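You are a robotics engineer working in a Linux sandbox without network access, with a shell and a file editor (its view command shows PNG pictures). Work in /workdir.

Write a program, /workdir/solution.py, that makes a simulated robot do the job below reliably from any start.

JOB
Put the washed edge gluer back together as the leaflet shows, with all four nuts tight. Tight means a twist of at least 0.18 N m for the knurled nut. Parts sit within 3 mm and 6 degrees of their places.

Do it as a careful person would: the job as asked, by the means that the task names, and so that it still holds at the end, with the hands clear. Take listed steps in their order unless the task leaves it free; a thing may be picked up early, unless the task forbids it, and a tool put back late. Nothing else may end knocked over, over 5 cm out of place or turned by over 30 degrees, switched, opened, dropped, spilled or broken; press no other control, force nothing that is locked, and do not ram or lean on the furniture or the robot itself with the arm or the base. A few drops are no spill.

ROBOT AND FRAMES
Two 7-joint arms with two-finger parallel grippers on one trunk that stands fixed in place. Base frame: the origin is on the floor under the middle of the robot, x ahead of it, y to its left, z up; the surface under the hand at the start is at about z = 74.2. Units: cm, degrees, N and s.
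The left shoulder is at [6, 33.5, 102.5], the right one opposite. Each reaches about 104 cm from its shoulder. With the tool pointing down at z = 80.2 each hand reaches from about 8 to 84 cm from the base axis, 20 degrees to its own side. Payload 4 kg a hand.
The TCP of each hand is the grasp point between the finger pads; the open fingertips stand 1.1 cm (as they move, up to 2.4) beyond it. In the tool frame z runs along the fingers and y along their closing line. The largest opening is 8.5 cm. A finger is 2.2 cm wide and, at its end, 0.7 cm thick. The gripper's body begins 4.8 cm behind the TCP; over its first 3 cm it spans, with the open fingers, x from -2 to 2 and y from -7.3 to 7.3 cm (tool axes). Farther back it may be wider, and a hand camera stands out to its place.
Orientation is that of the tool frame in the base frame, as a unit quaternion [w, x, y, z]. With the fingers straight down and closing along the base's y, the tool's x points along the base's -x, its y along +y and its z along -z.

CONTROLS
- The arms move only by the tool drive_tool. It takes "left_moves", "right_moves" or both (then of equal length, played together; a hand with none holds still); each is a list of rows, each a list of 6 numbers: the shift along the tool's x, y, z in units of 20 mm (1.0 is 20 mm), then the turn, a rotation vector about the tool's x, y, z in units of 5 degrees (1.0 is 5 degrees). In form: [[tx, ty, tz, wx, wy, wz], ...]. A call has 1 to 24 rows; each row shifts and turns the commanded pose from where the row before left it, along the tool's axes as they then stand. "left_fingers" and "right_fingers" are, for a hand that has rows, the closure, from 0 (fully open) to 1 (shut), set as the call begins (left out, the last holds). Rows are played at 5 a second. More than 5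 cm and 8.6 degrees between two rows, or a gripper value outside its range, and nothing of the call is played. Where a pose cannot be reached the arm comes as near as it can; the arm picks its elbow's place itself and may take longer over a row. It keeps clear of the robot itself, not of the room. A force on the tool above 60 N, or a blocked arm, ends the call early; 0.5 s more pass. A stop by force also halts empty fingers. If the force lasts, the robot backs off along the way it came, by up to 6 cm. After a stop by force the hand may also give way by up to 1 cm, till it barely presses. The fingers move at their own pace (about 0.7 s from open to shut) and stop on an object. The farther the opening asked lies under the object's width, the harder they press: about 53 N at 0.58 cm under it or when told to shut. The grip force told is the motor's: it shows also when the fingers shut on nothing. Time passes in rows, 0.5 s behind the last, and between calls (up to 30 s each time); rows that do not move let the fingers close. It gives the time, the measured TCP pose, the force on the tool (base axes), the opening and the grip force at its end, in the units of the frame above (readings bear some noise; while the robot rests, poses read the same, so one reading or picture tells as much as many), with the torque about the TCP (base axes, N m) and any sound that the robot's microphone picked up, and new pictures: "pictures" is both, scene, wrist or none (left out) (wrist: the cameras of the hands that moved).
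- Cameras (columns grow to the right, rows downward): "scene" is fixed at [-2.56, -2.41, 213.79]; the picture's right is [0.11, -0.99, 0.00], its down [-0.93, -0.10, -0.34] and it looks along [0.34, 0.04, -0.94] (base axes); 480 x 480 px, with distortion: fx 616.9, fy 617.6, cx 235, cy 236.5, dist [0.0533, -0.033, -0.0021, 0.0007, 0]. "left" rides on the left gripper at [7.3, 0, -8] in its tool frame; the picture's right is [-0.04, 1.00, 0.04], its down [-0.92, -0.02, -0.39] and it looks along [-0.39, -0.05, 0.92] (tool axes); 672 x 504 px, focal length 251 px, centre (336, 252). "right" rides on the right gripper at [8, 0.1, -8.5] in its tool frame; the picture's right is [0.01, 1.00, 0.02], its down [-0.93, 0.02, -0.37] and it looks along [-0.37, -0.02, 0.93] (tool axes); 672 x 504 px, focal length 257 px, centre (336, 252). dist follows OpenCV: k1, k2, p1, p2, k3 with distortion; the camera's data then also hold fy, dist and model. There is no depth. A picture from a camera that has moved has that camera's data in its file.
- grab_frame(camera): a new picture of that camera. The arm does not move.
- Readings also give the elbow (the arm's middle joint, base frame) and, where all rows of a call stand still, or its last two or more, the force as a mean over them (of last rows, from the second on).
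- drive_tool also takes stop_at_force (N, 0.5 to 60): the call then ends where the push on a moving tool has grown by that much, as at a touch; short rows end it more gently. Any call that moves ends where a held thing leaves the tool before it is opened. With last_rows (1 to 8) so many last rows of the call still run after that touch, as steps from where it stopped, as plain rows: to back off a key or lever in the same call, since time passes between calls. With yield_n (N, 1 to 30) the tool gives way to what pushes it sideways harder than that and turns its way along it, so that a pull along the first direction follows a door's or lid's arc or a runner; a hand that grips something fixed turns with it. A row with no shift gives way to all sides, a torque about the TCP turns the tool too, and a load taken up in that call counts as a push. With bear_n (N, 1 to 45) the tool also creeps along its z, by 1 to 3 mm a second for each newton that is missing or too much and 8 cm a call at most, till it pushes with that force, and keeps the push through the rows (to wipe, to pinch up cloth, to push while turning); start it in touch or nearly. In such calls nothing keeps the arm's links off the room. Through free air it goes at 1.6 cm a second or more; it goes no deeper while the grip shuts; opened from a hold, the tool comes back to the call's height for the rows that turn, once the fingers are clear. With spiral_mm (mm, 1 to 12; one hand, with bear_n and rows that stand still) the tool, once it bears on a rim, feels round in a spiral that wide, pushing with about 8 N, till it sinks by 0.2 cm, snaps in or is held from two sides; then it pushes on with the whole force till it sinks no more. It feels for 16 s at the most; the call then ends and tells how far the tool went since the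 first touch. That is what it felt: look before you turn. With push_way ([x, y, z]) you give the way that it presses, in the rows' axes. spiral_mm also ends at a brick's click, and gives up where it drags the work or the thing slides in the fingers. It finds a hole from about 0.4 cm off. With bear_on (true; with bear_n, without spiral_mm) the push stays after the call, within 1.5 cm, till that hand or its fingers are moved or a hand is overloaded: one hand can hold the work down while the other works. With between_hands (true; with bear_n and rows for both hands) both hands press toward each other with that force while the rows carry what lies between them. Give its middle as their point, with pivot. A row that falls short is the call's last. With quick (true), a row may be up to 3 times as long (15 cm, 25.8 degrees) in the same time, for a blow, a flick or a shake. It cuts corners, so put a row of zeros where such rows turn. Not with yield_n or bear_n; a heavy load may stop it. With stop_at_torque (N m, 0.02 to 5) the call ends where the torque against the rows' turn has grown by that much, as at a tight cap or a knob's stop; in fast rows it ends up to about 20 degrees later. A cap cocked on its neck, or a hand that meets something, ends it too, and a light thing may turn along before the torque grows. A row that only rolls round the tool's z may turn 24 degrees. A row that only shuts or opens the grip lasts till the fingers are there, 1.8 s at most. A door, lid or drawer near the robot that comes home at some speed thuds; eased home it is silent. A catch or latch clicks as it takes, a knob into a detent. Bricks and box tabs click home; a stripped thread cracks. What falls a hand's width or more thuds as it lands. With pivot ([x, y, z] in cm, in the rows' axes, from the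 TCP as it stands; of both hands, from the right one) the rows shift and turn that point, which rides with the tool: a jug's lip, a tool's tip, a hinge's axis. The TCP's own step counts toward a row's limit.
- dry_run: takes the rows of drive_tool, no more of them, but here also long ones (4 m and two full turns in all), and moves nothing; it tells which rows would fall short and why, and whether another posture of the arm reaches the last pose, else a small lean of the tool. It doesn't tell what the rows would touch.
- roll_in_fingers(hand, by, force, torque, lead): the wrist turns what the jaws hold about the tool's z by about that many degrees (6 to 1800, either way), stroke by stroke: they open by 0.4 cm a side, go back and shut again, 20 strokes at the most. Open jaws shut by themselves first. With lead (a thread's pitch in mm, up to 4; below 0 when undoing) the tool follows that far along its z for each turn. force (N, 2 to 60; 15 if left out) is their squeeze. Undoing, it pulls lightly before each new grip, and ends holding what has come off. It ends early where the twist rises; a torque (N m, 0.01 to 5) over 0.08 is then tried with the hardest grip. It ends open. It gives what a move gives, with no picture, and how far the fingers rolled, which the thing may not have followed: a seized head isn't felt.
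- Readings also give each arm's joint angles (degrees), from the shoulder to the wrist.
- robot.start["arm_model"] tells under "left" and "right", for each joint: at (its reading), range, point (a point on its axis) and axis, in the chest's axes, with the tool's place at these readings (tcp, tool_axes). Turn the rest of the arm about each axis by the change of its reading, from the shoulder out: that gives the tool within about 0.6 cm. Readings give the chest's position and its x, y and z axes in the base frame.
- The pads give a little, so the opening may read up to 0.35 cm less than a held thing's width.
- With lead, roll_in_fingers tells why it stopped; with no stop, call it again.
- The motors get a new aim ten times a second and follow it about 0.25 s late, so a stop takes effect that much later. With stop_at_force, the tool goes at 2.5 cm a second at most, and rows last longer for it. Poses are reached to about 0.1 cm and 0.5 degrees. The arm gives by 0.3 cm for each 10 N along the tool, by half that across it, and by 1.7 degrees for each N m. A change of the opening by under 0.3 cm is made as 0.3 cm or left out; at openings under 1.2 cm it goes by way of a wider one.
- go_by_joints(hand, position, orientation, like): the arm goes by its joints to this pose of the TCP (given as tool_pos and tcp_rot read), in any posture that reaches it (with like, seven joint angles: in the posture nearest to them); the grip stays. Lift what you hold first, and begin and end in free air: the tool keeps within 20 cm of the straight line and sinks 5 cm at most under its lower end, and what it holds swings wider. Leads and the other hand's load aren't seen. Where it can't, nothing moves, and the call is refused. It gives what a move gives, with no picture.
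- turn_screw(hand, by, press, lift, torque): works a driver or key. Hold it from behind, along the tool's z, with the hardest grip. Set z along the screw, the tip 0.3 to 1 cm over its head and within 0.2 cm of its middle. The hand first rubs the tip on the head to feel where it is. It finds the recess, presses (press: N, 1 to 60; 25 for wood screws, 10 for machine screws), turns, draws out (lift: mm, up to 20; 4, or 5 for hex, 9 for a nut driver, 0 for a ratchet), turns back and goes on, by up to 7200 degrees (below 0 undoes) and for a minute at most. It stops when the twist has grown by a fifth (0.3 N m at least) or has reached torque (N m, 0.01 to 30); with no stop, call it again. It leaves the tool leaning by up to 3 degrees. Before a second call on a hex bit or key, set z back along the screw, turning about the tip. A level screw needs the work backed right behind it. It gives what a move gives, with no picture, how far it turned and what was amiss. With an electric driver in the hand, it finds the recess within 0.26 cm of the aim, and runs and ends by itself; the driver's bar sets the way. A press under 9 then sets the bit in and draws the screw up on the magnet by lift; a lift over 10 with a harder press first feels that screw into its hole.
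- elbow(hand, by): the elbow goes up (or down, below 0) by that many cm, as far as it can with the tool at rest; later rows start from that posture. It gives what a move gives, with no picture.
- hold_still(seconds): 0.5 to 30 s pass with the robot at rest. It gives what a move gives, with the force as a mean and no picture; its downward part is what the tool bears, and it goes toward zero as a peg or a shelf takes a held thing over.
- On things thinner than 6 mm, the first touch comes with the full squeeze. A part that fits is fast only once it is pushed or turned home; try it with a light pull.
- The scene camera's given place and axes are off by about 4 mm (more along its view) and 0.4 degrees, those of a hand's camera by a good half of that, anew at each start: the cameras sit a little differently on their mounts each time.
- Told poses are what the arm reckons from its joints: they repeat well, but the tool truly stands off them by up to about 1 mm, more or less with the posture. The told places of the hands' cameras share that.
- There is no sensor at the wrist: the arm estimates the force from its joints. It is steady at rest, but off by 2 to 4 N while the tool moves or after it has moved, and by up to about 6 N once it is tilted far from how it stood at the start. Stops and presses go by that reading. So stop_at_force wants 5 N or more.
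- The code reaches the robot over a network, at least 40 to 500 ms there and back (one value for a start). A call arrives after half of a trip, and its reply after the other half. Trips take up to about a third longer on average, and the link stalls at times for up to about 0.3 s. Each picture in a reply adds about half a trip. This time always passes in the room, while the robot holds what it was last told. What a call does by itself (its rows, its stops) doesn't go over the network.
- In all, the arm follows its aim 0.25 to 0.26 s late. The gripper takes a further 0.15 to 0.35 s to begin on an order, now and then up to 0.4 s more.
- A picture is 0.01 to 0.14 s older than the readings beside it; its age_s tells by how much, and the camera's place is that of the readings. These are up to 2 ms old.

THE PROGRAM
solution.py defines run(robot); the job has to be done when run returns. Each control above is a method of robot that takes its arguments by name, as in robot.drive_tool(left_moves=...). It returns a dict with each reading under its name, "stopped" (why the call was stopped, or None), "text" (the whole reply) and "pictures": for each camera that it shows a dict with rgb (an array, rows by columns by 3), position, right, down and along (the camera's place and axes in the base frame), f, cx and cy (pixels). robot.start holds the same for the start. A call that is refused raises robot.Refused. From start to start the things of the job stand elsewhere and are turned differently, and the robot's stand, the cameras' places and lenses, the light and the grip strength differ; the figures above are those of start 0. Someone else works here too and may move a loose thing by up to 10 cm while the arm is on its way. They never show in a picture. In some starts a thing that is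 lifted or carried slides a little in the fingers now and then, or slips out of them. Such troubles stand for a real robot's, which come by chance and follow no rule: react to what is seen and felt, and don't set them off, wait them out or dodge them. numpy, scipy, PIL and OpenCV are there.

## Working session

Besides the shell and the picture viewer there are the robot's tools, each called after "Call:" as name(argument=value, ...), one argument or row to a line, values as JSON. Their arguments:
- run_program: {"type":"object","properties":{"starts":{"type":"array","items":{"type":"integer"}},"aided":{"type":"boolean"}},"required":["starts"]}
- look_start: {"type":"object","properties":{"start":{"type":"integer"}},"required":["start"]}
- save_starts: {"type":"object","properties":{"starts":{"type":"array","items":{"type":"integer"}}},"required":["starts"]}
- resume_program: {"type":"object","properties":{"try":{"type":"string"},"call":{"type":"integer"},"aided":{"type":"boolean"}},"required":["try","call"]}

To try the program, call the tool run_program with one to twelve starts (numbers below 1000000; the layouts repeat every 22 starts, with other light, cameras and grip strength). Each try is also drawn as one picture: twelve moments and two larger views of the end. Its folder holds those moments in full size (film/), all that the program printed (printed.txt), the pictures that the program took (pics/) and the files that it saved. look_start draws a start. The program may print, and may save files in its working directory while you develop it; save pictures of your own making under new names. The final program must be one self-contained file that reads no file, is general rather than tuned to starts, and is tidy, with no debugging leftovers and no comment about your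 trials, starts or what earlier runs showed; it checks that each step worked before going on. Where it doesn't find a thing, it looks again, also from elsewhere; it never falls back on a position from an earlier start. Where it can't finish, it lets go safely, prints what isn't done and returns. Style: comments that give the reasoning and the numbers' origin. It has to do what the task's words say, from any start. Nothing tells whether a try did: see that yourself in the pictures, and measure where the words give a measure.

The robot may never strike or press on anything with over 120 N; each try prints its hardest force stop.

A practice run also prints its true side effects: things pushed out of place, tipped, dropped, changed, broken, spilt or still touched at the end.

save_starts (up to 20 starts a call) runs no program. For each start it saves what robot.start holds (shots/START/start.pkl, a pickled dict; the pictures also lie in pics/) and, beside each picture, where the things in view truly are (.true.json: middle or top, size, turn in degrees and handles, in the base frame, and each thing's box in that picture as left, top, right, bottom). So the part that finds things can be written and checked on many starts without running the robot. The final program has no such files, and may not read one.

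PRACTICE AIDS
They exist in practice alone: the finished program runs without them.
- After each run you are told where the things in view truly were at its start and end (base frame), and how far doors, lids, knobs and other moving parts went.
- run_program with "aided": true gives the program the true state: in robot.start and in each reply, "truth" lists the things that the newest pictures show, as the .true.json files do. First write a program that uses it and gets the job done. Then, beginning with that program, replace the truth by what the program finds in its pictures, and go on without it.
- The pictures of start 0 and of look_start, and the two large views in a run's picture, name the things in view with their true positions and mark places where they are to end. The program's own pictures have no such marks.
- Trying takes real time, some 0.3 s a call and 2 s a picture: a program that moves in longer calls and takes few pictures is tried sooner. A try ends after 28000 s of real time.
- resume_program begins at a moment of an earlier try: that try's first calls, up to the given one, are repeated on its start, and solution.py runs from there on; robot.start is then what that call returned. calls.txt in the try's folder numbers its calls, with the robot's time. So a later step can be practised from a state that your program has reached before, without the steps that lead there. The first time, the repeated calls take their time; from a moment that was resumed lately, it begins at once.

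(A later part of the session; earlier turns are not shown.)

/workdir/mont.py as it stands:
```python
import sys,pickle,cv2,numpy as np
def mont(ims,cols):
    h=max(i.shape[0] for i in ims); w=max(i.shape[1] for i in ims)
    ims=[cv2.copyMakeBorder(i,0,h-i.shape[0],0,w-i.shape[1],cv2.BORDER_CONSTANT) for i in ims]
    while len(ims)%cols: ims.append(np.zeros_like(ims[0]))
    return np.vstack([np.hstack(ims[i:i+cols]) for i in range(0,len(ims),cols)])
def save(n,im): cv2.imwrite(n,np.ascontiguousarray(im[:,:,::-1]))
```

View /workdir/v/a.png

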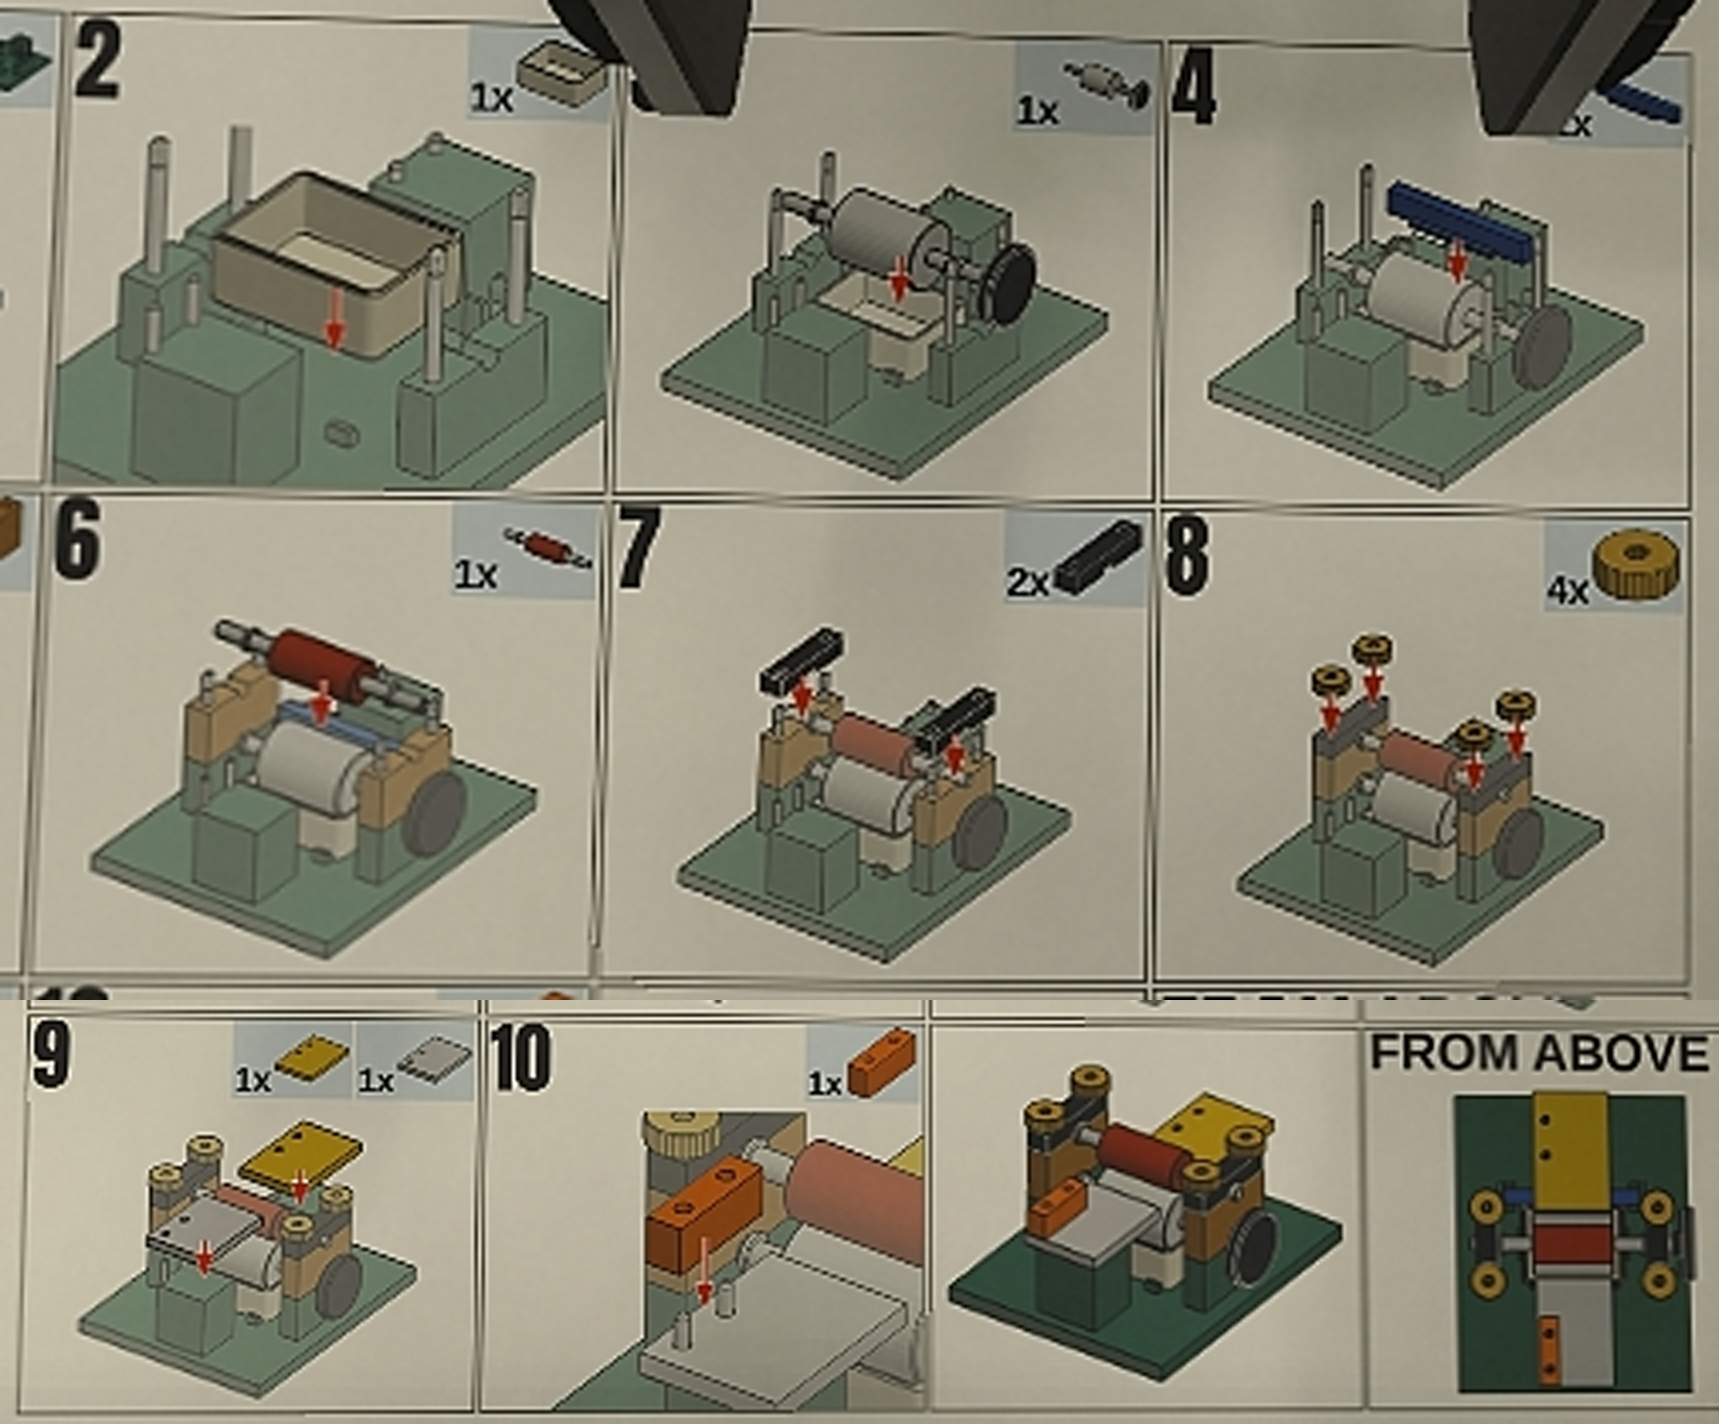

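View /workdir/v/b.png

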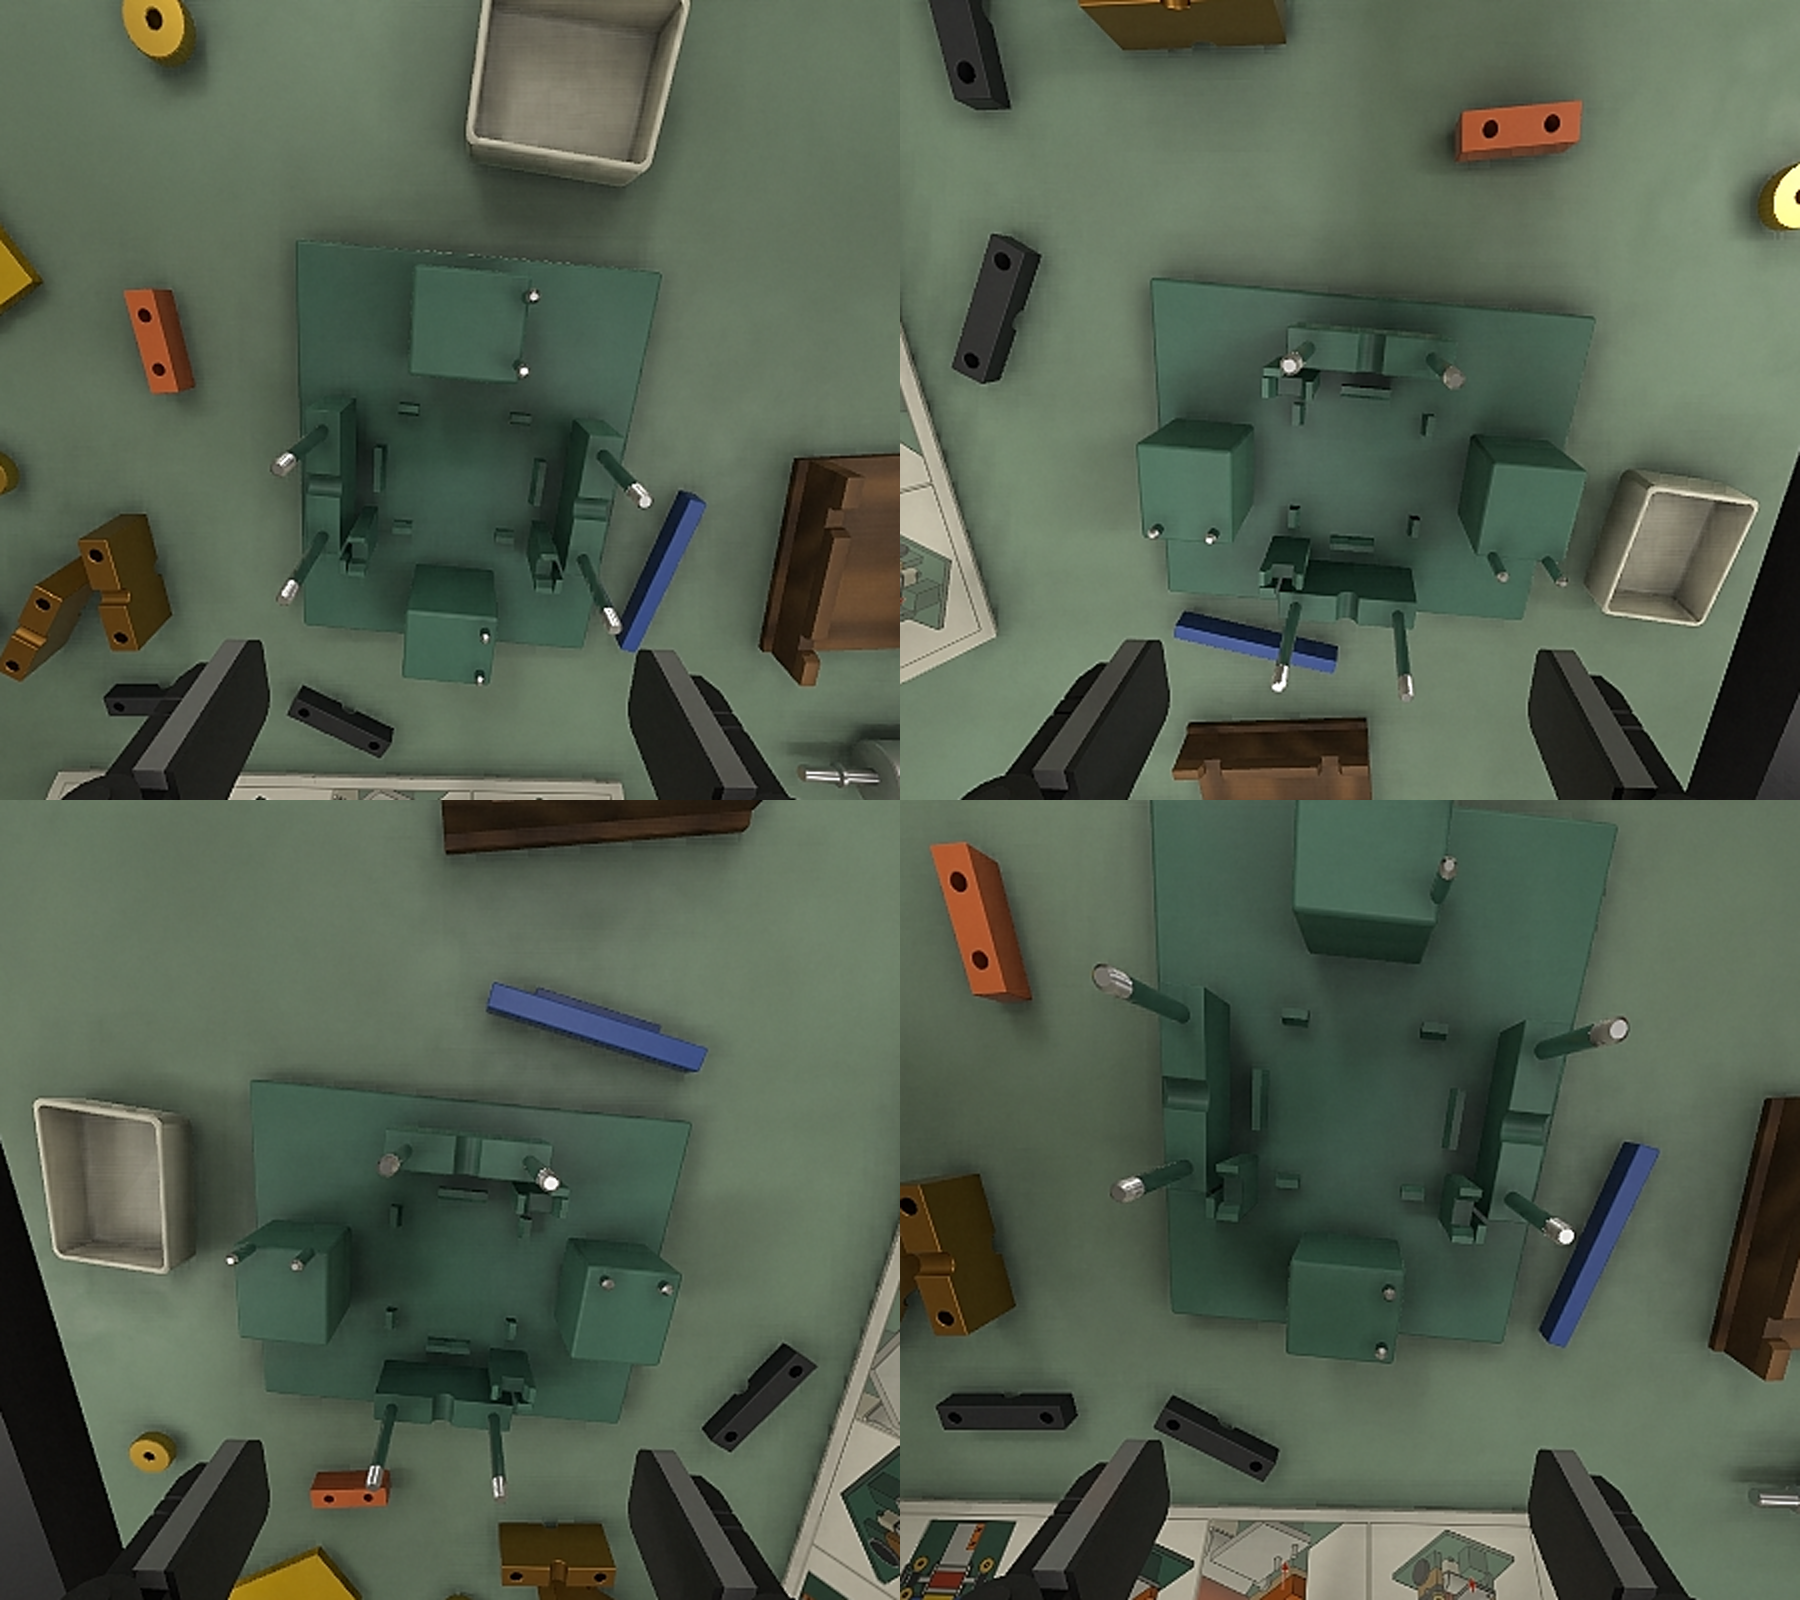

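```bash
cd /workdir; cat > base.py <<'E'
import numpy as np, pickle, time
from scipy.spatial.transform import Rotation as Rot

def qR(q): return Rot.from_quat([q[1],q[2],q[3],q[0]]).as_matrix()
def Rz(d): return Rot.from_euler('z',d,degrees=True).as_matrix()
def Rx(d): return Rot.from_euler('x',d,degrees=True).as_matrix()
def Ry(d): return Rot.from_euler('y',d,degrees=True).as_matrix()
DOWN=np.diag([-1.,1,-1])
class B:
    def __init__(s,robot):
        s.r=robot; s.last=robot.start; s.shots=[]
        s.cmd={h:s.pose(h) for h in ('left','right')}
        s.ang={h:np.zeros(3) for h in ('left','right')}
    def pose(s,h): return np.array(s.last[h+'_tool_pos'],float),qR(s.last[h+'_tcp_rot'])
    def ori(s,a): return Rz(a[0])@DOWN@Ry(a[1])@Rx(a[2])
    def go(s,h,p,a=None,step=4.5,still=0,**kw):
        p0,R0=s.cmd[h]; a0=s.ang[h]; p=np.array(p,float)
        a=a0 if a is None else np.array(a,float)
        n=int(max(1,np.ceil(np.linalg.norm(p-p0)/step),np.ceil(np.abs(a-a0).sum()/7.5)))
        rows=[];pp,RR=p0,R0
        for i in range(1,n+1):
            p1=p0+(p-p0)*i/n; R1=s.ori(a0+(a-a0)*i/n)
            rows.append([float(x) for x in [*(RR.T@(p1-pp)/2),*(np.degrees(Rot.from_matrix(RR.T@R1).as_rotvec())/5)]])
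            pp,RR=p1,R1
        rows+=[[0.]*6]*still
        for i in range(0,len(rows),24):
            s.last=s.r.drive_tool(**{h+'_moves':rows[i:i+24]},**kw)
            if s.last['stopped']: print('stopped',s.last['stopped']);break
        s.cmd[h]=(pp,RR) if not s.last['stopped'] else s.pose(h)
        p2,R2=s.pose(h)
        print(h[0],np.round(p,2),a,'err',np.round(p2-p,2),np.round(np.degrees(Rot.from_matrix(R2@RR.T).as_rotvec()),1),s.last[h+'_wrist_force'],np.round(s.last[h+'_joint angles']).astype(int),s.last['time_s'])
        return s.last
    def snap(s,c,tag=''):
        r=s.r.grab_frame(camera=c)
        d=dict(r['pictures'][c]); d['tag']=tag; d['cam']=c; d['truth']=r.get('truth')
        if c!='scene': d['tcp']=s.pose(c); d['width']=s.last[c+'_width']
        s.shots.append(d); return r
    def save(s): pickle.dump(s.shots,open('shots.pkl','wb'))
E
cat base.py > solution.py; cat >> solution.py <<'E'
def run(robot):
    b=B(robot)
    t0=time.time()
    b.go('left',[42,35,106],[90,0,0])
    b.go('right',[46,2,95],[0,0,0])
    for k in range(2): b.go('right',[46,2,95])
    for d in (0.02,0.04,0.06,0.1,0.2,0.1,0.0): b.go('right',[46+d,2,95])
    for d in (1,2,3): b.go('right',[46,2,95-d])
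    print('t',time.time()-t0)
    def view(h,target,yaw,pitch,roll,dist,tag,off=12):
        R=b.ori([yaw,pitch,roll])
        d=R@np.array([-np.sin(np.radians(off)),0,np.cos(np.radians(off))])
        cam=np.array(target)-d*dist
        p=cam-R@np.array([7.7,0,-8.3])
        b.go(h,p,[yaw,pitch,roll],still=2); b.snap(h,tag)
    F=[44.3,2.7,77]
    for yaw,pi,ro,di in [(0,0,0,21),(-45,-25,0,21),(-90,-25,0,20),(-90,0,20,24),(-135,15,0,25),(-180,-25,0,20),(-180,0,-20,24),(-225,0,0,21),(-270,-25,0,20),(-270,0,0,21),(-180,0,0,21),(-90,0,0,21),(0,-25,0,20)]:
        view('right',F,yaw,pi,ro,di,'frame')
    print('t',time.time()-t0)
    def up(h): b.go(h,[*b.cmd[h][0][:2],95])
    for tag,t in (('blocks',[53,-20,75.5]),('tables',[38,-20,75]),('feed',[46,-31,75]),('cap',[59,-14,75])):
        up('right'); b.go('right',[t[0],t[1],95],[0,0,0])
        for yaw,pi,di in [(0,0,15.5),(-90,-30,14),(-180,0,15.5),(-270,-30,14)]:
            view('right',t,yaw,pi,0,di,tag)
    up('right'); b.go('right',[30,6,95],[0,0,0])
    for yaw,pi,di in [(0,0,21),(-90,-20,15),(-180,0,15),(-270,-20,15)]:
        view('right',[28,6.7,76],yaw,pi,0,di,'pan')
    up('right'); b.go('right',[50,14,95],[-180,0,0])
    for yaw,pi,di in [(-180,-30,18),(-100,-35,19),(-100,0,22),(-15,-35,19)]:
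        view('right',[50.3,14,75],yaw,pi,0,di,'wiper',off=0)
    up('right'); b.go('right',[45,-30,100],[-45,0,0])
    for tag,t in (('glue',[63.3,32.2,76.5]),('press',[36.9,40.6,75.6])):
        b.go('left',[*b.cmd['left'][0][:2],100]); b.go('left',[t[0],t[1],100],[20,0,0])
        for yaw,pi,di in [(20,0,25),(90,-10,24),(180,0,25),(270,-10,24)]:
            view('left',t,yaw,pi,0,di,tag)
    print('t',time.time()-t0)
    b.save()
E
```

```text
(no output)
```

Call:
run_program(
  starts=[0],
  aided=true,
)

```text
start 0: the program crashed; ended at 25 s after 19 calls; force stops 0; side effects: none; picture: runs/005_start0/film.png
truly, at the start (base frame, cm): gluer frame middle [44.3, 2.7, 79.5], turned -94.0 degrees; glue pan middle [28.1, 6.7, 75.7], turned 82.0 degrees; glue roller middle [63.3, 32.2, 76.5], turned 91.0 degrees; pressure roller middle [36.9, 40.6, 75.6], turned 22.0 degrees; bearing block middle [53.2, -20.8, 76.0], turned -126.0 degrees; bearing cap middle [61.5, -4.8, 74.9], turned -31.0 degrees; bearing block middle [50.7, -15.7, 76.0], turned 92.0 degrees; bearing cap middle [60.0, -16.2, 74.9], turned -178.0 degrees; glue wiper middle [50.3, 14.0, 75.0], turned 165.0 degrees; feed table middle [45.8, -34.7, 74.6], turned -178.0 degrees; delivery table middle [33.1, -21.8, 74.6], turned 120.0 degrees; side guide middle [38.0, -11.8, 75.1], turned 94.0 degrees; knurled nut middle [54.8, -27.1, 74.8], turned 93.0 degrees; knurled nut middle [25.8, -9.5, 74.8], turned 59.0 degrees; knurled nut middle [28.6, 34.0, 74.8], turned -7.0 degrees; knurled nut middle [44.8, -22.7, 74.8], turned -150.0 degrees
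truly, at the end (base frame, cm): gluer frame middle [44.3, 2.7, 79.5], turned -94.0 degrees; glue pan middle [28.1, 6.7, 75.7], turned 82.0 degrees; glue roller middle [63.3, 32.2, 76.5], turned 91.0 degrees; pressure roller middle [36.9, 40.6, 75.6], turned 22.0 degrees; bearing block middle [53.2, -20.8, 76.0], turned -126.0 degrees; bearing cap middle [61.5, -4.8, 74.9], turned -31.0 degrees; bearing block middle [50.7, -15.7, 76.0], turned 92.0 degrees; bearing cap middle [60.0, -16.2, 74.9], turned -178.0 degrees; glue wiper middle [50.3, 14.0, 75.0], turned 165.0 degrees; feed table middle [45.8, -34.7, 74.6], turned -178.0 degrees; delivery table middle [33.1, -21.8, 74.6], turned 120.0 degrees; side guide middle [38.0, -11.8, 75.1], turned 94.0 degrees; knurled nut middle [54.8, -27.1, 74.8], turned 93.0 degrees; knurled nut middle [25.8, -9.5, 74.8], turned 59.0 degrees; knurled nut middle [28.6, 34.0, 74.8], turned -7.0 degrees; knurled nut middle [44.8, -22.7, 74.8], turned -150.0 degrees
 17  42 -47  75  31  75 116] 8.0
r [46.  2. 95.] [0. 0. 0.] err [0.   0.03 0.01] [0. 0. 0.] [1.2, -0.6, -0.3] [ 17  42 -47  75  31  75 116] 8.9
r [46.02  2.   95.  ] [0. 0. 0.] err [-0.02  0.03  0.01] [0. 0. 0.] [1.0, -0.5, 0.0] [ 17  42 -47  75  31  75 116] 9.9
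r [46.04  2.   95.  ] [0. 0. 0.] err [-0.04  0.03  0.01] [0. 0. 0.] [1.0, -0.5, -0.1] [ 17  42 -47  75  31  75 116] 10.8
r [46.06  2.   95.  ] [0. 0. 0.] err [-0.06  0.03  0.01] [0. 0. 0.] [1.0, -0.6, -0.1] [ 17  42 -47  75  31  75 116] 11.8
r [46.1  2.  95. ] [0. 0. 0.] err [-0.01  0.02  0.01] [0. 0. 0.] [-1.7, 0.6, -0.2] [ 17  43 -47  75  31  75 116] 12.8
r [46.2  2.  95. ] [0. 0. 0.] err [-0.01  0.04 -0.01] [0. 0. 0.] [0.0, 0.0, -0.1] [ 17  43 -47  75  31  75 116] 13.9
r [46.1  2.  95. ] [0. 0. 0.] err [-0.03  0.03 -0.01] [0. 0. 0.] [-0.1, 0.1, -0.2] [ 17  43 -47  75  31  75 116] 14.9
r [46.  2. 95.] [0. 0. 0.] err [0.   0.03 0.01] [0. 0. 0.] [1.0, -1.2, -1.1] [ 17  42 -47  75  31  75 116] 15.8
r [46.  2. 94.] [0. 0. 0.] err [ 0.    0.06 -0.04] [0. 0. 0.] [0.3, 0.1, 0.0] [ 17  43 -46  76  31  74 116] 16.9
r [46.  2. 93.] [0. 0. 0.] err [-0.03  0.01  0.06] [0. 0. 0.] [-0.7, -1.5, 1.2] [ 17  44 -46  77  32  72 115] 17.8
r [46.  2. 92.] [0. 0. 0.] err [-0.02  0.01 -0.03] [0. 0. 0.] [1.1, -1.1, 0.2] [ 17  44 -46  78  32  71 115] 18.8
t 10.332955360412598
r [47.63  2.7  89.24] [0. 0. 0.] err [-0.02 -0.06 -0.  ] [0. 0. 0.] [-1.0, 0.4, -0.2] [ 18  48 -44  77  34  69 115] 20.2
r [42.78  4.22 89.5 ] [-45. -25.   0.] err [-0.06  0.01 -0.03] [-0.1 -0.1  0.1] [-0.1, -1.2, 0.9] [ 47  43 -22  81  41  73  53] 23.8
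Traceback (most recent call last):
  File "solution.py", line 56, in run
    view('right',F,yaw,pi,ro,di,'frame')
    ~~~~^^^^^^^^^^^^^^^^^^^^^^^^^^^^^^^^
  File "solution.py", line 53, in view
    b.go(h,p,[yaw,pitch,roll],still=2); b.snap(h,tag)
    ~~~~^^^^^^^^^^^^^^^^^^^^^^^^^^^^^^
  File "solution.py", line 27, in go
    s.last=s.r.drive_tool(**{h+'_moves':rows[i:i+24]},**kw)
           ~~~~~~~~~~~~~~^^^^^^^^^^^^^^^^^^^^^^^^^^^^^^^^^^
Refused: row 1 steps farther than a row can; nothing moved
```

```bash
cd /workdir; sed -i 's/        p2,R2=s.pose(h)$/        p2,R2=s.pose(h); s.ang[h]=a/' base.py solution.py
```

```text
(no output)
```

Call:
run_program(
  starts=[0],
  aided=true,
)

```text
start 0: the program ran to its end; ended at 257 s after 127 calls; force stops 0; side effects: none; picture: runs/006_start0/film.png
truly, at the start (base frame, cm): gluer frame middle [44.3, 2.7, 79.5], turned -94.0 degrees; glue pan middle [28.1, 6.7, 75.7], turned 82.0 degrees; glue roller middle [63.3, 32.2, 76.5], turned 91.0 degrees; pressure roller middle [36.9, 40.6, 75.6], turned 22.0 degrees; bearing block middle [53.2, -20.8, 76.0], turned -126.0 degrees; bearing cap middle [61.5, -4.8, 74.9], turned -31.0 degrees; bearing block middle [50.7, -15.7, 76.0], turned 92.0 degrees; bearing cap middle [60.0, -16.2, 74.9], turned -178.0 degrees; glue wiper middle [50.3, 14.0, 75.0], turned 165.0 degrees; feed table middle [45.8, -34.7, 74.6], turned -178.0 degrees; delivery table middle [33.1, -21.8, 74.6], turned 120.0 degrees; side guide middle [38.0, -11.8, 75.1], turned 94.0 degrees; knurled nut middle [54.8, -27.1, 74.8], turned 93.0 degrees; knurled nut middle [25.8, -9.5, 74.8], turned 59.0 degrees; knurled nut middle [28.6, 34.0, 74.8], turned -7.0 degrees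; knurled nut middle [44.8, -22.7, 74.8], turned -150.0 degrees
truly, at the end (base frame, cm): gluer frame middle [44.3, 2.7, 79.5], turned -94.0 degrees; glue pan middle [28.1, 6.7, 75.7], turned 82.0 degrees; glue roller middle [63.3, 32.2, 76.5], turned 91.0 degrees; pressure roller middle [36.9, 40.6, 75.6], turned 22.0 degrees; bearing block middle [53.2, -20.8, 76.0], turned -126.0 degrees; bearing cap middle [61.5, -4.8, 74.9], turned -31.0 degrees; bearing block middle [50.7, -15.7, 76.0], turned 92.0 degrees; bearing cap middle [60.0, -16.2, 74.9], turned -178.0 degrees; glue wiper middle [50.3, 14.0, 75.0], turned 165.0 degrees; feed table middle [45.8, -34.7, 74.6], turned -178.0 degrees; delivery table middle [33.1, -21.8, 74.6], turned 120.0 degrees; side guide middle [38.0, -11.8, 75.1], turned 94.0 degrees; knurled nut middle [54.8, -27.1, 74.8], turned 93.0 degrees; knurled nut middle [25.8, -9.5, 74.8], turned 59.0 degrees; knurled nut middle [28.6, 34.0, 74.8], turned -7.0 degrees; knurled nut middle [44.8, -22.7, 74.8], turned -150.0 degrees
.15 0.01 0.06] [-0.   0.5 -0.1] [0.3, -1.2, 0.2] [ 60  55  44  43 -35  91 -32] 196.9
r [48.48 14.   87.25] [-180.  -30.    0.] err [ 0.33 -0.1   2.  ] [ 0.2 -7.7 -0.2] [1.0, 0.7, -0.7] [ 41  77  26   2 -42 118 -46] 198.8
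r [50.27 13.83 88.18] [-100.  -35.    0.] err [-1.57 -0.04  0.98] [  9.  -10.3 -78.9] [0.2, 1.6, -0.1] [ 41  77  26   2 -42 118 -45] 200.6
r [48.96  6.42 88.7 ] [-100.    0.    0.] err [-7.67  7.28 -0.62] [  9.1 -10.2 -79. ] [1.6, -0.1, -1.1] [ 82  46  43  81 -24  55 -37] 203.8
r [50.46 13.96 88.18] [-15. -35.   0.] err [-4.99 -0.33  0.54] [  31.    -2.1 -113.7] [0.3, 0.0, 0.4] [ 62  60  28  42 -15  92   2] 207.0
r [50.46 13.96 95.  ] [-15. -35.   0.] err [-7.68 -1.78 -0.12] [  31.2   -2.2 -113.7] [1.1, 0.8, -0.1] [ 65  53  30  46 -14  96   3] 208.5
r [ 45. -30. 100.] [-45.   0.   0.] err [-26.65  58.21  -8.31] [  16.2   -2.8 -105.2] [1.6, -0.8, -0.4] [ 94  44  20  69  -3  60 -50] 212.1
l [ 42.  35. 100.] [90.  0.  0.] err [-0.09  0.01 -0.07] [ 0.1 -0.1 -0.1] [-1.5, -0.4, -0.1] [-15  11 -14 104   3  66  90] 213.5
l [ 63.3  32.2 100. ] [20.  0.  0.] err [ 0.   -0.06 -0.07] [-0.2  0.2  0. ] [1.5, -1.4, 0.3] [-11  41 -26  59  17  84 149] 216.3
l [65.65 33.06 92.65] [20.  0.  0.] err [-0.02 -0.05 -0.03] [-0.1  0.1  0.1] [0.3, -1.6, -0.9] [-12  47 -25  61  19  75 148] 217.9
l [63.3  32.23 91.92] [ 90. -10.   0.] err [-0.01 -0.04  0.  ] [0.1 0.1 0. ] [-0.1, -1.7, 1.6] [ 4 42 -5 68 14 71 78] 221.7
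l [60.8  32.2  92.65] [180.   0.   0.] err [-0.07 -0.01 -0.02] [0.1 0.1 0. ] [0.1, -1.0, 0.6] [ 7 38 11 75 -8 68  5] 226.0
l [63.3  32.17 91.92] [270. -10.   0.] err [ 0.   -0.05 -0.03] [0.  0.1 0.2] [-0.1, -2.8, 0.4] [  4  42  16  70 -22  72 -74] 230.4
l [ 63.3   32.17 100.  ] [270. -10.   0.] err [-0.04 -0.1  -0.06] [0.1 0.2 0.1] [1.5, -2.5, -0.5] [  3  39  17  60 -20  84 -78] 232.7
l [ 36.9  40.6 100. ] [20.  0.  0.] err [ 0.   -0.06 -0.1 ] [ 0.1 -0.3 -0.2] [0.0, 0.3, 0.0] [-37   6 -25 110   2  64 171] 241.5
l [39.25 41.46 91.75] [20.  0.  0.] err [ 0.06 -0.05  0.01] [ 0.1 -0.3 -0.1] [0.8, -1.2, 1.0] [-34  16 -24 116   8  49 166] 243.8
l [36.9  40.63 91.02] [ 90. -10.   0.] err [ 0.   -0.03 -0.04] [-0.   0.1  0.1] [1.2, -0.6, 1.5] [-12  12 -10 123  17  46  81] 247.6
l [34.4  40.6  91.75] [180.   0.   0.] err [ 0.03 -0.02  0.01] [ 0.1 -0.3 -0.1] [-0.9, -1.6, 0.7] [-11   8   4 124  -1  47  16] 251.9
l [36.9  40.57 91.02] [270. -10.   0.] err [-0.02 -0.08 -0.01] [-0.1  0.1 -0. ] [-1.0, -1.1, 0.5] [ -8  15  18 119 -17  52 -53] 256.3
t 168.38210272789001
```

```bash
cd /workdir; sed -n 16,68p runs/006_start0/printed.txt | awk '{$1=$1};1' | sed -E 's/\[-?[0-9.]+, -?[0-9.]+, -?[0-9.]+\]//' | cut -c1-140
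```

```text
r [47.63 2.7 89.24] [0. 0. 0.] err [ 0.04 -0.02 -0.02] [0. 0. 0.]  [ 18 48 -44 77 34 69 115] 18.6
r [42.78 4.22 89.5 ] [-45. -25. 0.] err [0.02 0.01 0.04] [-0. 0. 0.1]  [ 47 43 -22 81 41 73 53] 22.3
r [44.3 4.25 88.7 ] [-90. -25. 0.] err [-0.07 -0.02 0.02] [-0.2 -0.3 -0.1]  [ 47 54 -14 57 25 92 28] 25.1
r [ 4.949e+01 -1.000e-02 9.126e+01] [-90. 0. 20.] err [0.04 0.02 0.09] [ 0.2 -0.3 0.1]  [ 22 54 -26 53 8 91 49] 27.9
r [39.63 -1.97 91.96] [-135. 15. 0.] err [ 0.01 -0.01 0.02] [0.1 0.1 0.1]  [ 32 20 -13 111 7 35 -3] 31.7
r [45.85 2.7 88.7 ] [-180. -25. 0.] err [ 0. -0.04 -0.02] [-0.1 -0.2 0. ]  [ 32 54 -5 55 -10 91 -34] 35.7
r [41.59 7.89 91.26] [-180. 0. -20.] err [-0.02 -0. 0.09] [ 0.1 0. -0. ]  [ 58 50 6 56 7 90 -54] 38.4
r [41.94 5.06 89.24] [-225. 0. 0.] err [-0.06 -0.05 0.11] [ 0.2 -0.1 -0. ]  [ 54 37 12 84 -8 60 -85] 41.8
r [44.3 1.15 88.7 ] [-270. -25. 0.] err [ 0. -0.06 0.04] [-0. 0.1 0.1]  [ 34 30 7 104 -41 41 -87] 45.4
r [44.3 6.03 89.24] [-270. 0. 0.] err [-0.03 -0.02 0.07] [ 0. 0. -0.2]  [ 58 41 23 79 -16 64 -123] 47.9
r [40.97 2.7 89.24] [-180. 0. 0.] err [0.01 0.01 0.1 ] [ 0. -0.2 -0.1]  [ 46 34 0 89 0 57 -46] 51.9
r [44.3 -0.63 89.24] [-90. 0. 0.] err [-0.01 -0.02 0.1 ] [ 0. -0.2 0.2]  [ 26 36 -23 88 16 59 36] 55.9
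r [42.75 2.7 88.7 ] [ 0. -25. 0.] err [-0.07 0.02 0.06] [ 0. -0.1 -0.1]  [ 35 34 -31 105 57 47 79] 60.7
t 39.03882169723511
r [42.75 2.7 95. ] [ 0. -25. 0.] err [-0.07 -0.06 0.12] [ 0.1 0. -0.1]  [ 32 28 -36 100 49 55 89] 62.3
r [ 53. -20. 95.] [0. 0. 0.] err [-0.03 -0.09 -0.02] [0.3 0. 0.1]  [-11 36 -45 85 26 69 143] 64.3
r [ 57.48 -20. 82.36] [0. 0. 0.] err [-0.03 0.02 0.04] [ 0. -0.2 0. ]  [ -7 50 -38 85 34 57 140] 66.0
r [ 53. -21.45 82.57] [-90. -30. 0.] err [0.02 0.12 0.04] [ 0. -0.2 0. ]  [30 48 0 85 28 66 44] 70.8
r [ 48.52 -20. 82.36] [-180. 0. 0.] err [-0.06 0.01 0.04] [ 0.2 -0.1 -0.1]  [ 23 34 10 105 -8 41 -9] 75.7
r [ 53. -18.55 82.57] [-270. -30. 0.] err [ 0. -0.01 0.09] [-0.2 0.1 0.1]  [ 8 42 15 101 -52 54 -49] 80.4
r [ 53. -18.55 95. ] [-270. -30. 0.] err [-0.07 0.05 0.08] [-0.2 -0. -0. ]  [ 11 30 19 94 -43 68 -64] 82.5
r [ 38. -20. 95.] [0. 0. 0.] err [0. 0.06 0.04] [ 0.1 -0.2 0.2]  [ -7 15 -35 112 10 56 147] 92.1
r [ 42.48 -20. 81.86] [0. 0. 0.] err [-0.02 0.04 0.06] [0.1 0.1 0.1]  [ 2 33 -25 115 22 37 139] 94.1
r [ 38. -21.45 82.07] [-90. -30. 0.] err [-0.03 0.04 0.1 ] [0.2 0.2 0. ]  [ 54 38 20 112 15 51 43] 98.9
r [ 33.52 -20. 81.86] [-180. 0. 0.] err [-0. 0.05 0.07] [ 0.2 0.3 -0. ]  [ 48 25 31 131 -27 30 4] 103.8
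r [ 38. -18.55 82.07] [-270. -30. 0.] err [-0.03 -0.08 0.08] [0.2 0.2 0.1]  [ 24 34 35 131 -69 54 -23] 108.6
r [ 38. -18.55 95. ] [-270. -30. 0.] err [-0.01 -0.05 0.1 ] [-0. 0. -0.2]  [ 32 14 42 122 -46 62 -53] 110.4
r [ 46. -31. 95.] [0. 0. 0.] err [-0.05 -0.05 0.02] [-0.1 0. 0.1]  [ -3 19 -7 103 3 58 175] 120.0
r [ 50.48 -31. 81.86] [0. 0. 0.] err [-0.04 -0.01 0.06] [-0.1 0. -0.1]  [-12 37 -21 104 19 42 160] 122.0
r [ 46. -32.45 82.07] [-90. -30. 0.] err [0.01 0.09 0.09] [ 0.3 -0.1 -0.2]  [ 43 41 31 110 12 43 63] 126.8
r [ 41.52 -31. 81.86] [-180. 0. 0.] err [-0.03 -0.04 0.15] [ 0.2 0.3 -0.2]  [ 30 31 37 122 -32 37 29] 131.6
r [ 46. -29.55 82.07] [-270. -30. 0.] err [-0.01 -0.04 0.12] [-0.1 0.1 0.1]  [ 13 44 45 113 -62 70 -21] 136.4
r [ 46. -29.55 95. ] [-270. -30. 0.] err [-0.01 -0. 0.1 ] [-0. 0.2 -0.1]  [ 19 30 53 105 -49 82 -38] 138.5
r [ 59. -14. 95.] [0. 0. 0.] err [ 0.11 -0.02 0.01] [-0.1 0.3 -0.1]  [ 14 40 -10 68 7 74 156] 148.1
r [ 63.48 -14. 81.86] [0. 0. 0.] err [ 0.03 -0.06 0.12] [-0.1 0.2 -0.2]  [ 14 53 -8 67 8 61 157] 150.0
r [ 59. -15.45 82.07] [-90. -30. 0.] err [-0.01 0.03 0.1 ] [-0.1 -0.1 -0.1]  [45 60 30 64 2 74 64] 154.8
r [ 54.52 -14. 81.86] [-180. 0. 0.] err [ 0.03 -0.01 0.19] [-0.1 0.3 -0.2]  [ 44 47 40 89 -34 57 6] 159.5
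r [ 59. -12.55 82.07] [-270. -30. 0.] err [ 0.06 -0.09 0.16] [-0. 0. -0.2]  [ 29 53 43 89 -70 72 -50] 164.3
r [ 59. -12.55 95. ] [-270. -30. 0.] err [ 0.11 -0.03 0.14] [-0.1 0.1 -0.2]  [ 31 43 48 81 -61 82 -64] 166.4
r [30. 6. 95.] [0. 0. 0.] err [0.14 0.09 0.19] [-0.1 0.2 -0.1]  [ 54 26 -6 92 2 63 120] 175.9
r [31.33 6.7 88.24] [0. 0. 0.] err [0.11 0.08 0.19] [ 0. 0.3 -0.3]  [ 53 32 -6 95 4 53 119] 177.5
r [28. 4.57 83.55] [-90. -20. 0.] err [0.13 0.09 0.17] [ 0. 0.4 -0.2]  [79 45 24 87 -7 69 35] 182.1
r [23.42 6.7 82.37] [-180. 0. 0.] err [0.12 0.15 0.23] [ 0.3 0.5 -0.1]  [ 94 39 43 108 -36 48 -32] 186.7
r [28. 8.83 83.55] [-270. -20. 0.] err [0.11 0.12 0.17] [-0.2 0.3 -0.1]  [ 91 39 53 118 -72 46 -82] 191.2
r [28. 8.83 95. ] [-270. -20. 0.] err [ 0.13 -0.01 0.17] [-0. 0.1 -0.1]  [ 101 28 66 110 -51 56 -102] 193.0
r [50. 14. 95.] [-180. 0. 0.] err [0.15 0.01 0.06] [-0. 0.5 -0.1]  [ 60 55 44 43 -35 91 -32] 196.9
r [48.48 14. 87.25] [-180. -30. 0.] err [ 0.33 -0.1 2. ] [ 0.2 -7.7 -0.2]  [ 41 77 26 2 -42 118 -46] 198.8
r [50.27 13.83 88.18] [-100. -35. 0.] err [-1.57 -0.04 0.98] [ 9. -10.3 -78.9]  [ 41 77 26 2 -42 118 -45] 200.6
r [48.96 6.42 88.7 ] [-100. 0. 0.] err [-7.67 7.28 -0.62] [ 9.1 -10.2 -79. ]  [ 82 46 43 81 -24 55 -37] 203.8
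r [50.46 13.96 88.18] [-15. -35. 0.] err [-4.99 -0.33 0.54] [ 31. -2.1 -113.7]  [ 62 60 28 42 -15 92 2] 207.0
r [50.46 13.96 95. ] [-15. -35. 0.] err [-7.68 -1.78 -0.12] [ 31.2 -2.2 -113.7]  [ 65 53 30 46 -14 96 3] 208.5
r [ 45. -30. 100.] [-45. 0. 0.] err [-26.65 58.21 -8.31] [ 16.2 -2.8 -105.2]  [ 94 44 20 69 -3 60 -50] 212.1
l [ 42. 35. 100.] [90. 0. 0.] err [-0.09 0.01 -0.07] [ 0.1 -0.1 -0.1]  [-15 11 -14 104 3 66 90] 213.5
```

```bash
cd /workdir; cat >> mont.py <<'E'
def proj(s,P):
    d=np.atleast_2d(P)-s['position']; z=d@s['along']
    return np.c_[s['cx']+s['f']*(d@s['right'])/z, s['cy']+s['f']*(d@s['down'])/z]
def crop(s,P,w,h,k):
    u,v=proj(s,np.array(P,float))[0]
    M=np.array([[k,0,-k*(u-w/2)],[0,k,-k*(v-h/2)]],float)
    return cv2.warpAffine(s['rgb'],M,(int(w*k),int(h*k)),flags=cv2.INTER_CUBIC)
E
python3 -c "
from mont import *
S=pickle.load(open('runs/006_start0/shots.pkl','rb'))
print([(i,s['tag']) for i,s in enumerate(S)][12::4])
L=[crop(S[i],[52.5,-20.5,75.5],240,160,2.5) for i in (13,14,16)]+[crop(S[i],[60,-16.2,75],150,100,4) for i in (25,27)]+[crop(S[33],[50.3,14,75],150,100,4)]
L+=[crop(S[i],[63.3,32.2,76.5],240,160,2.5) for i in (37,39)]+[crop(S[i],[36.9,40.6,75.6],240,160,2.5) for i in (42,)]
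save('v/a.png',mont(L,3))
"
```

```text
[(12, 'frame'), (16, 'blocks'), (20, 'tables'), (24, 'feed'), (28, 'cap'), (32, 'pan'), (36, 'wiper'), (40, 'glue'), (44, 'press')]
```

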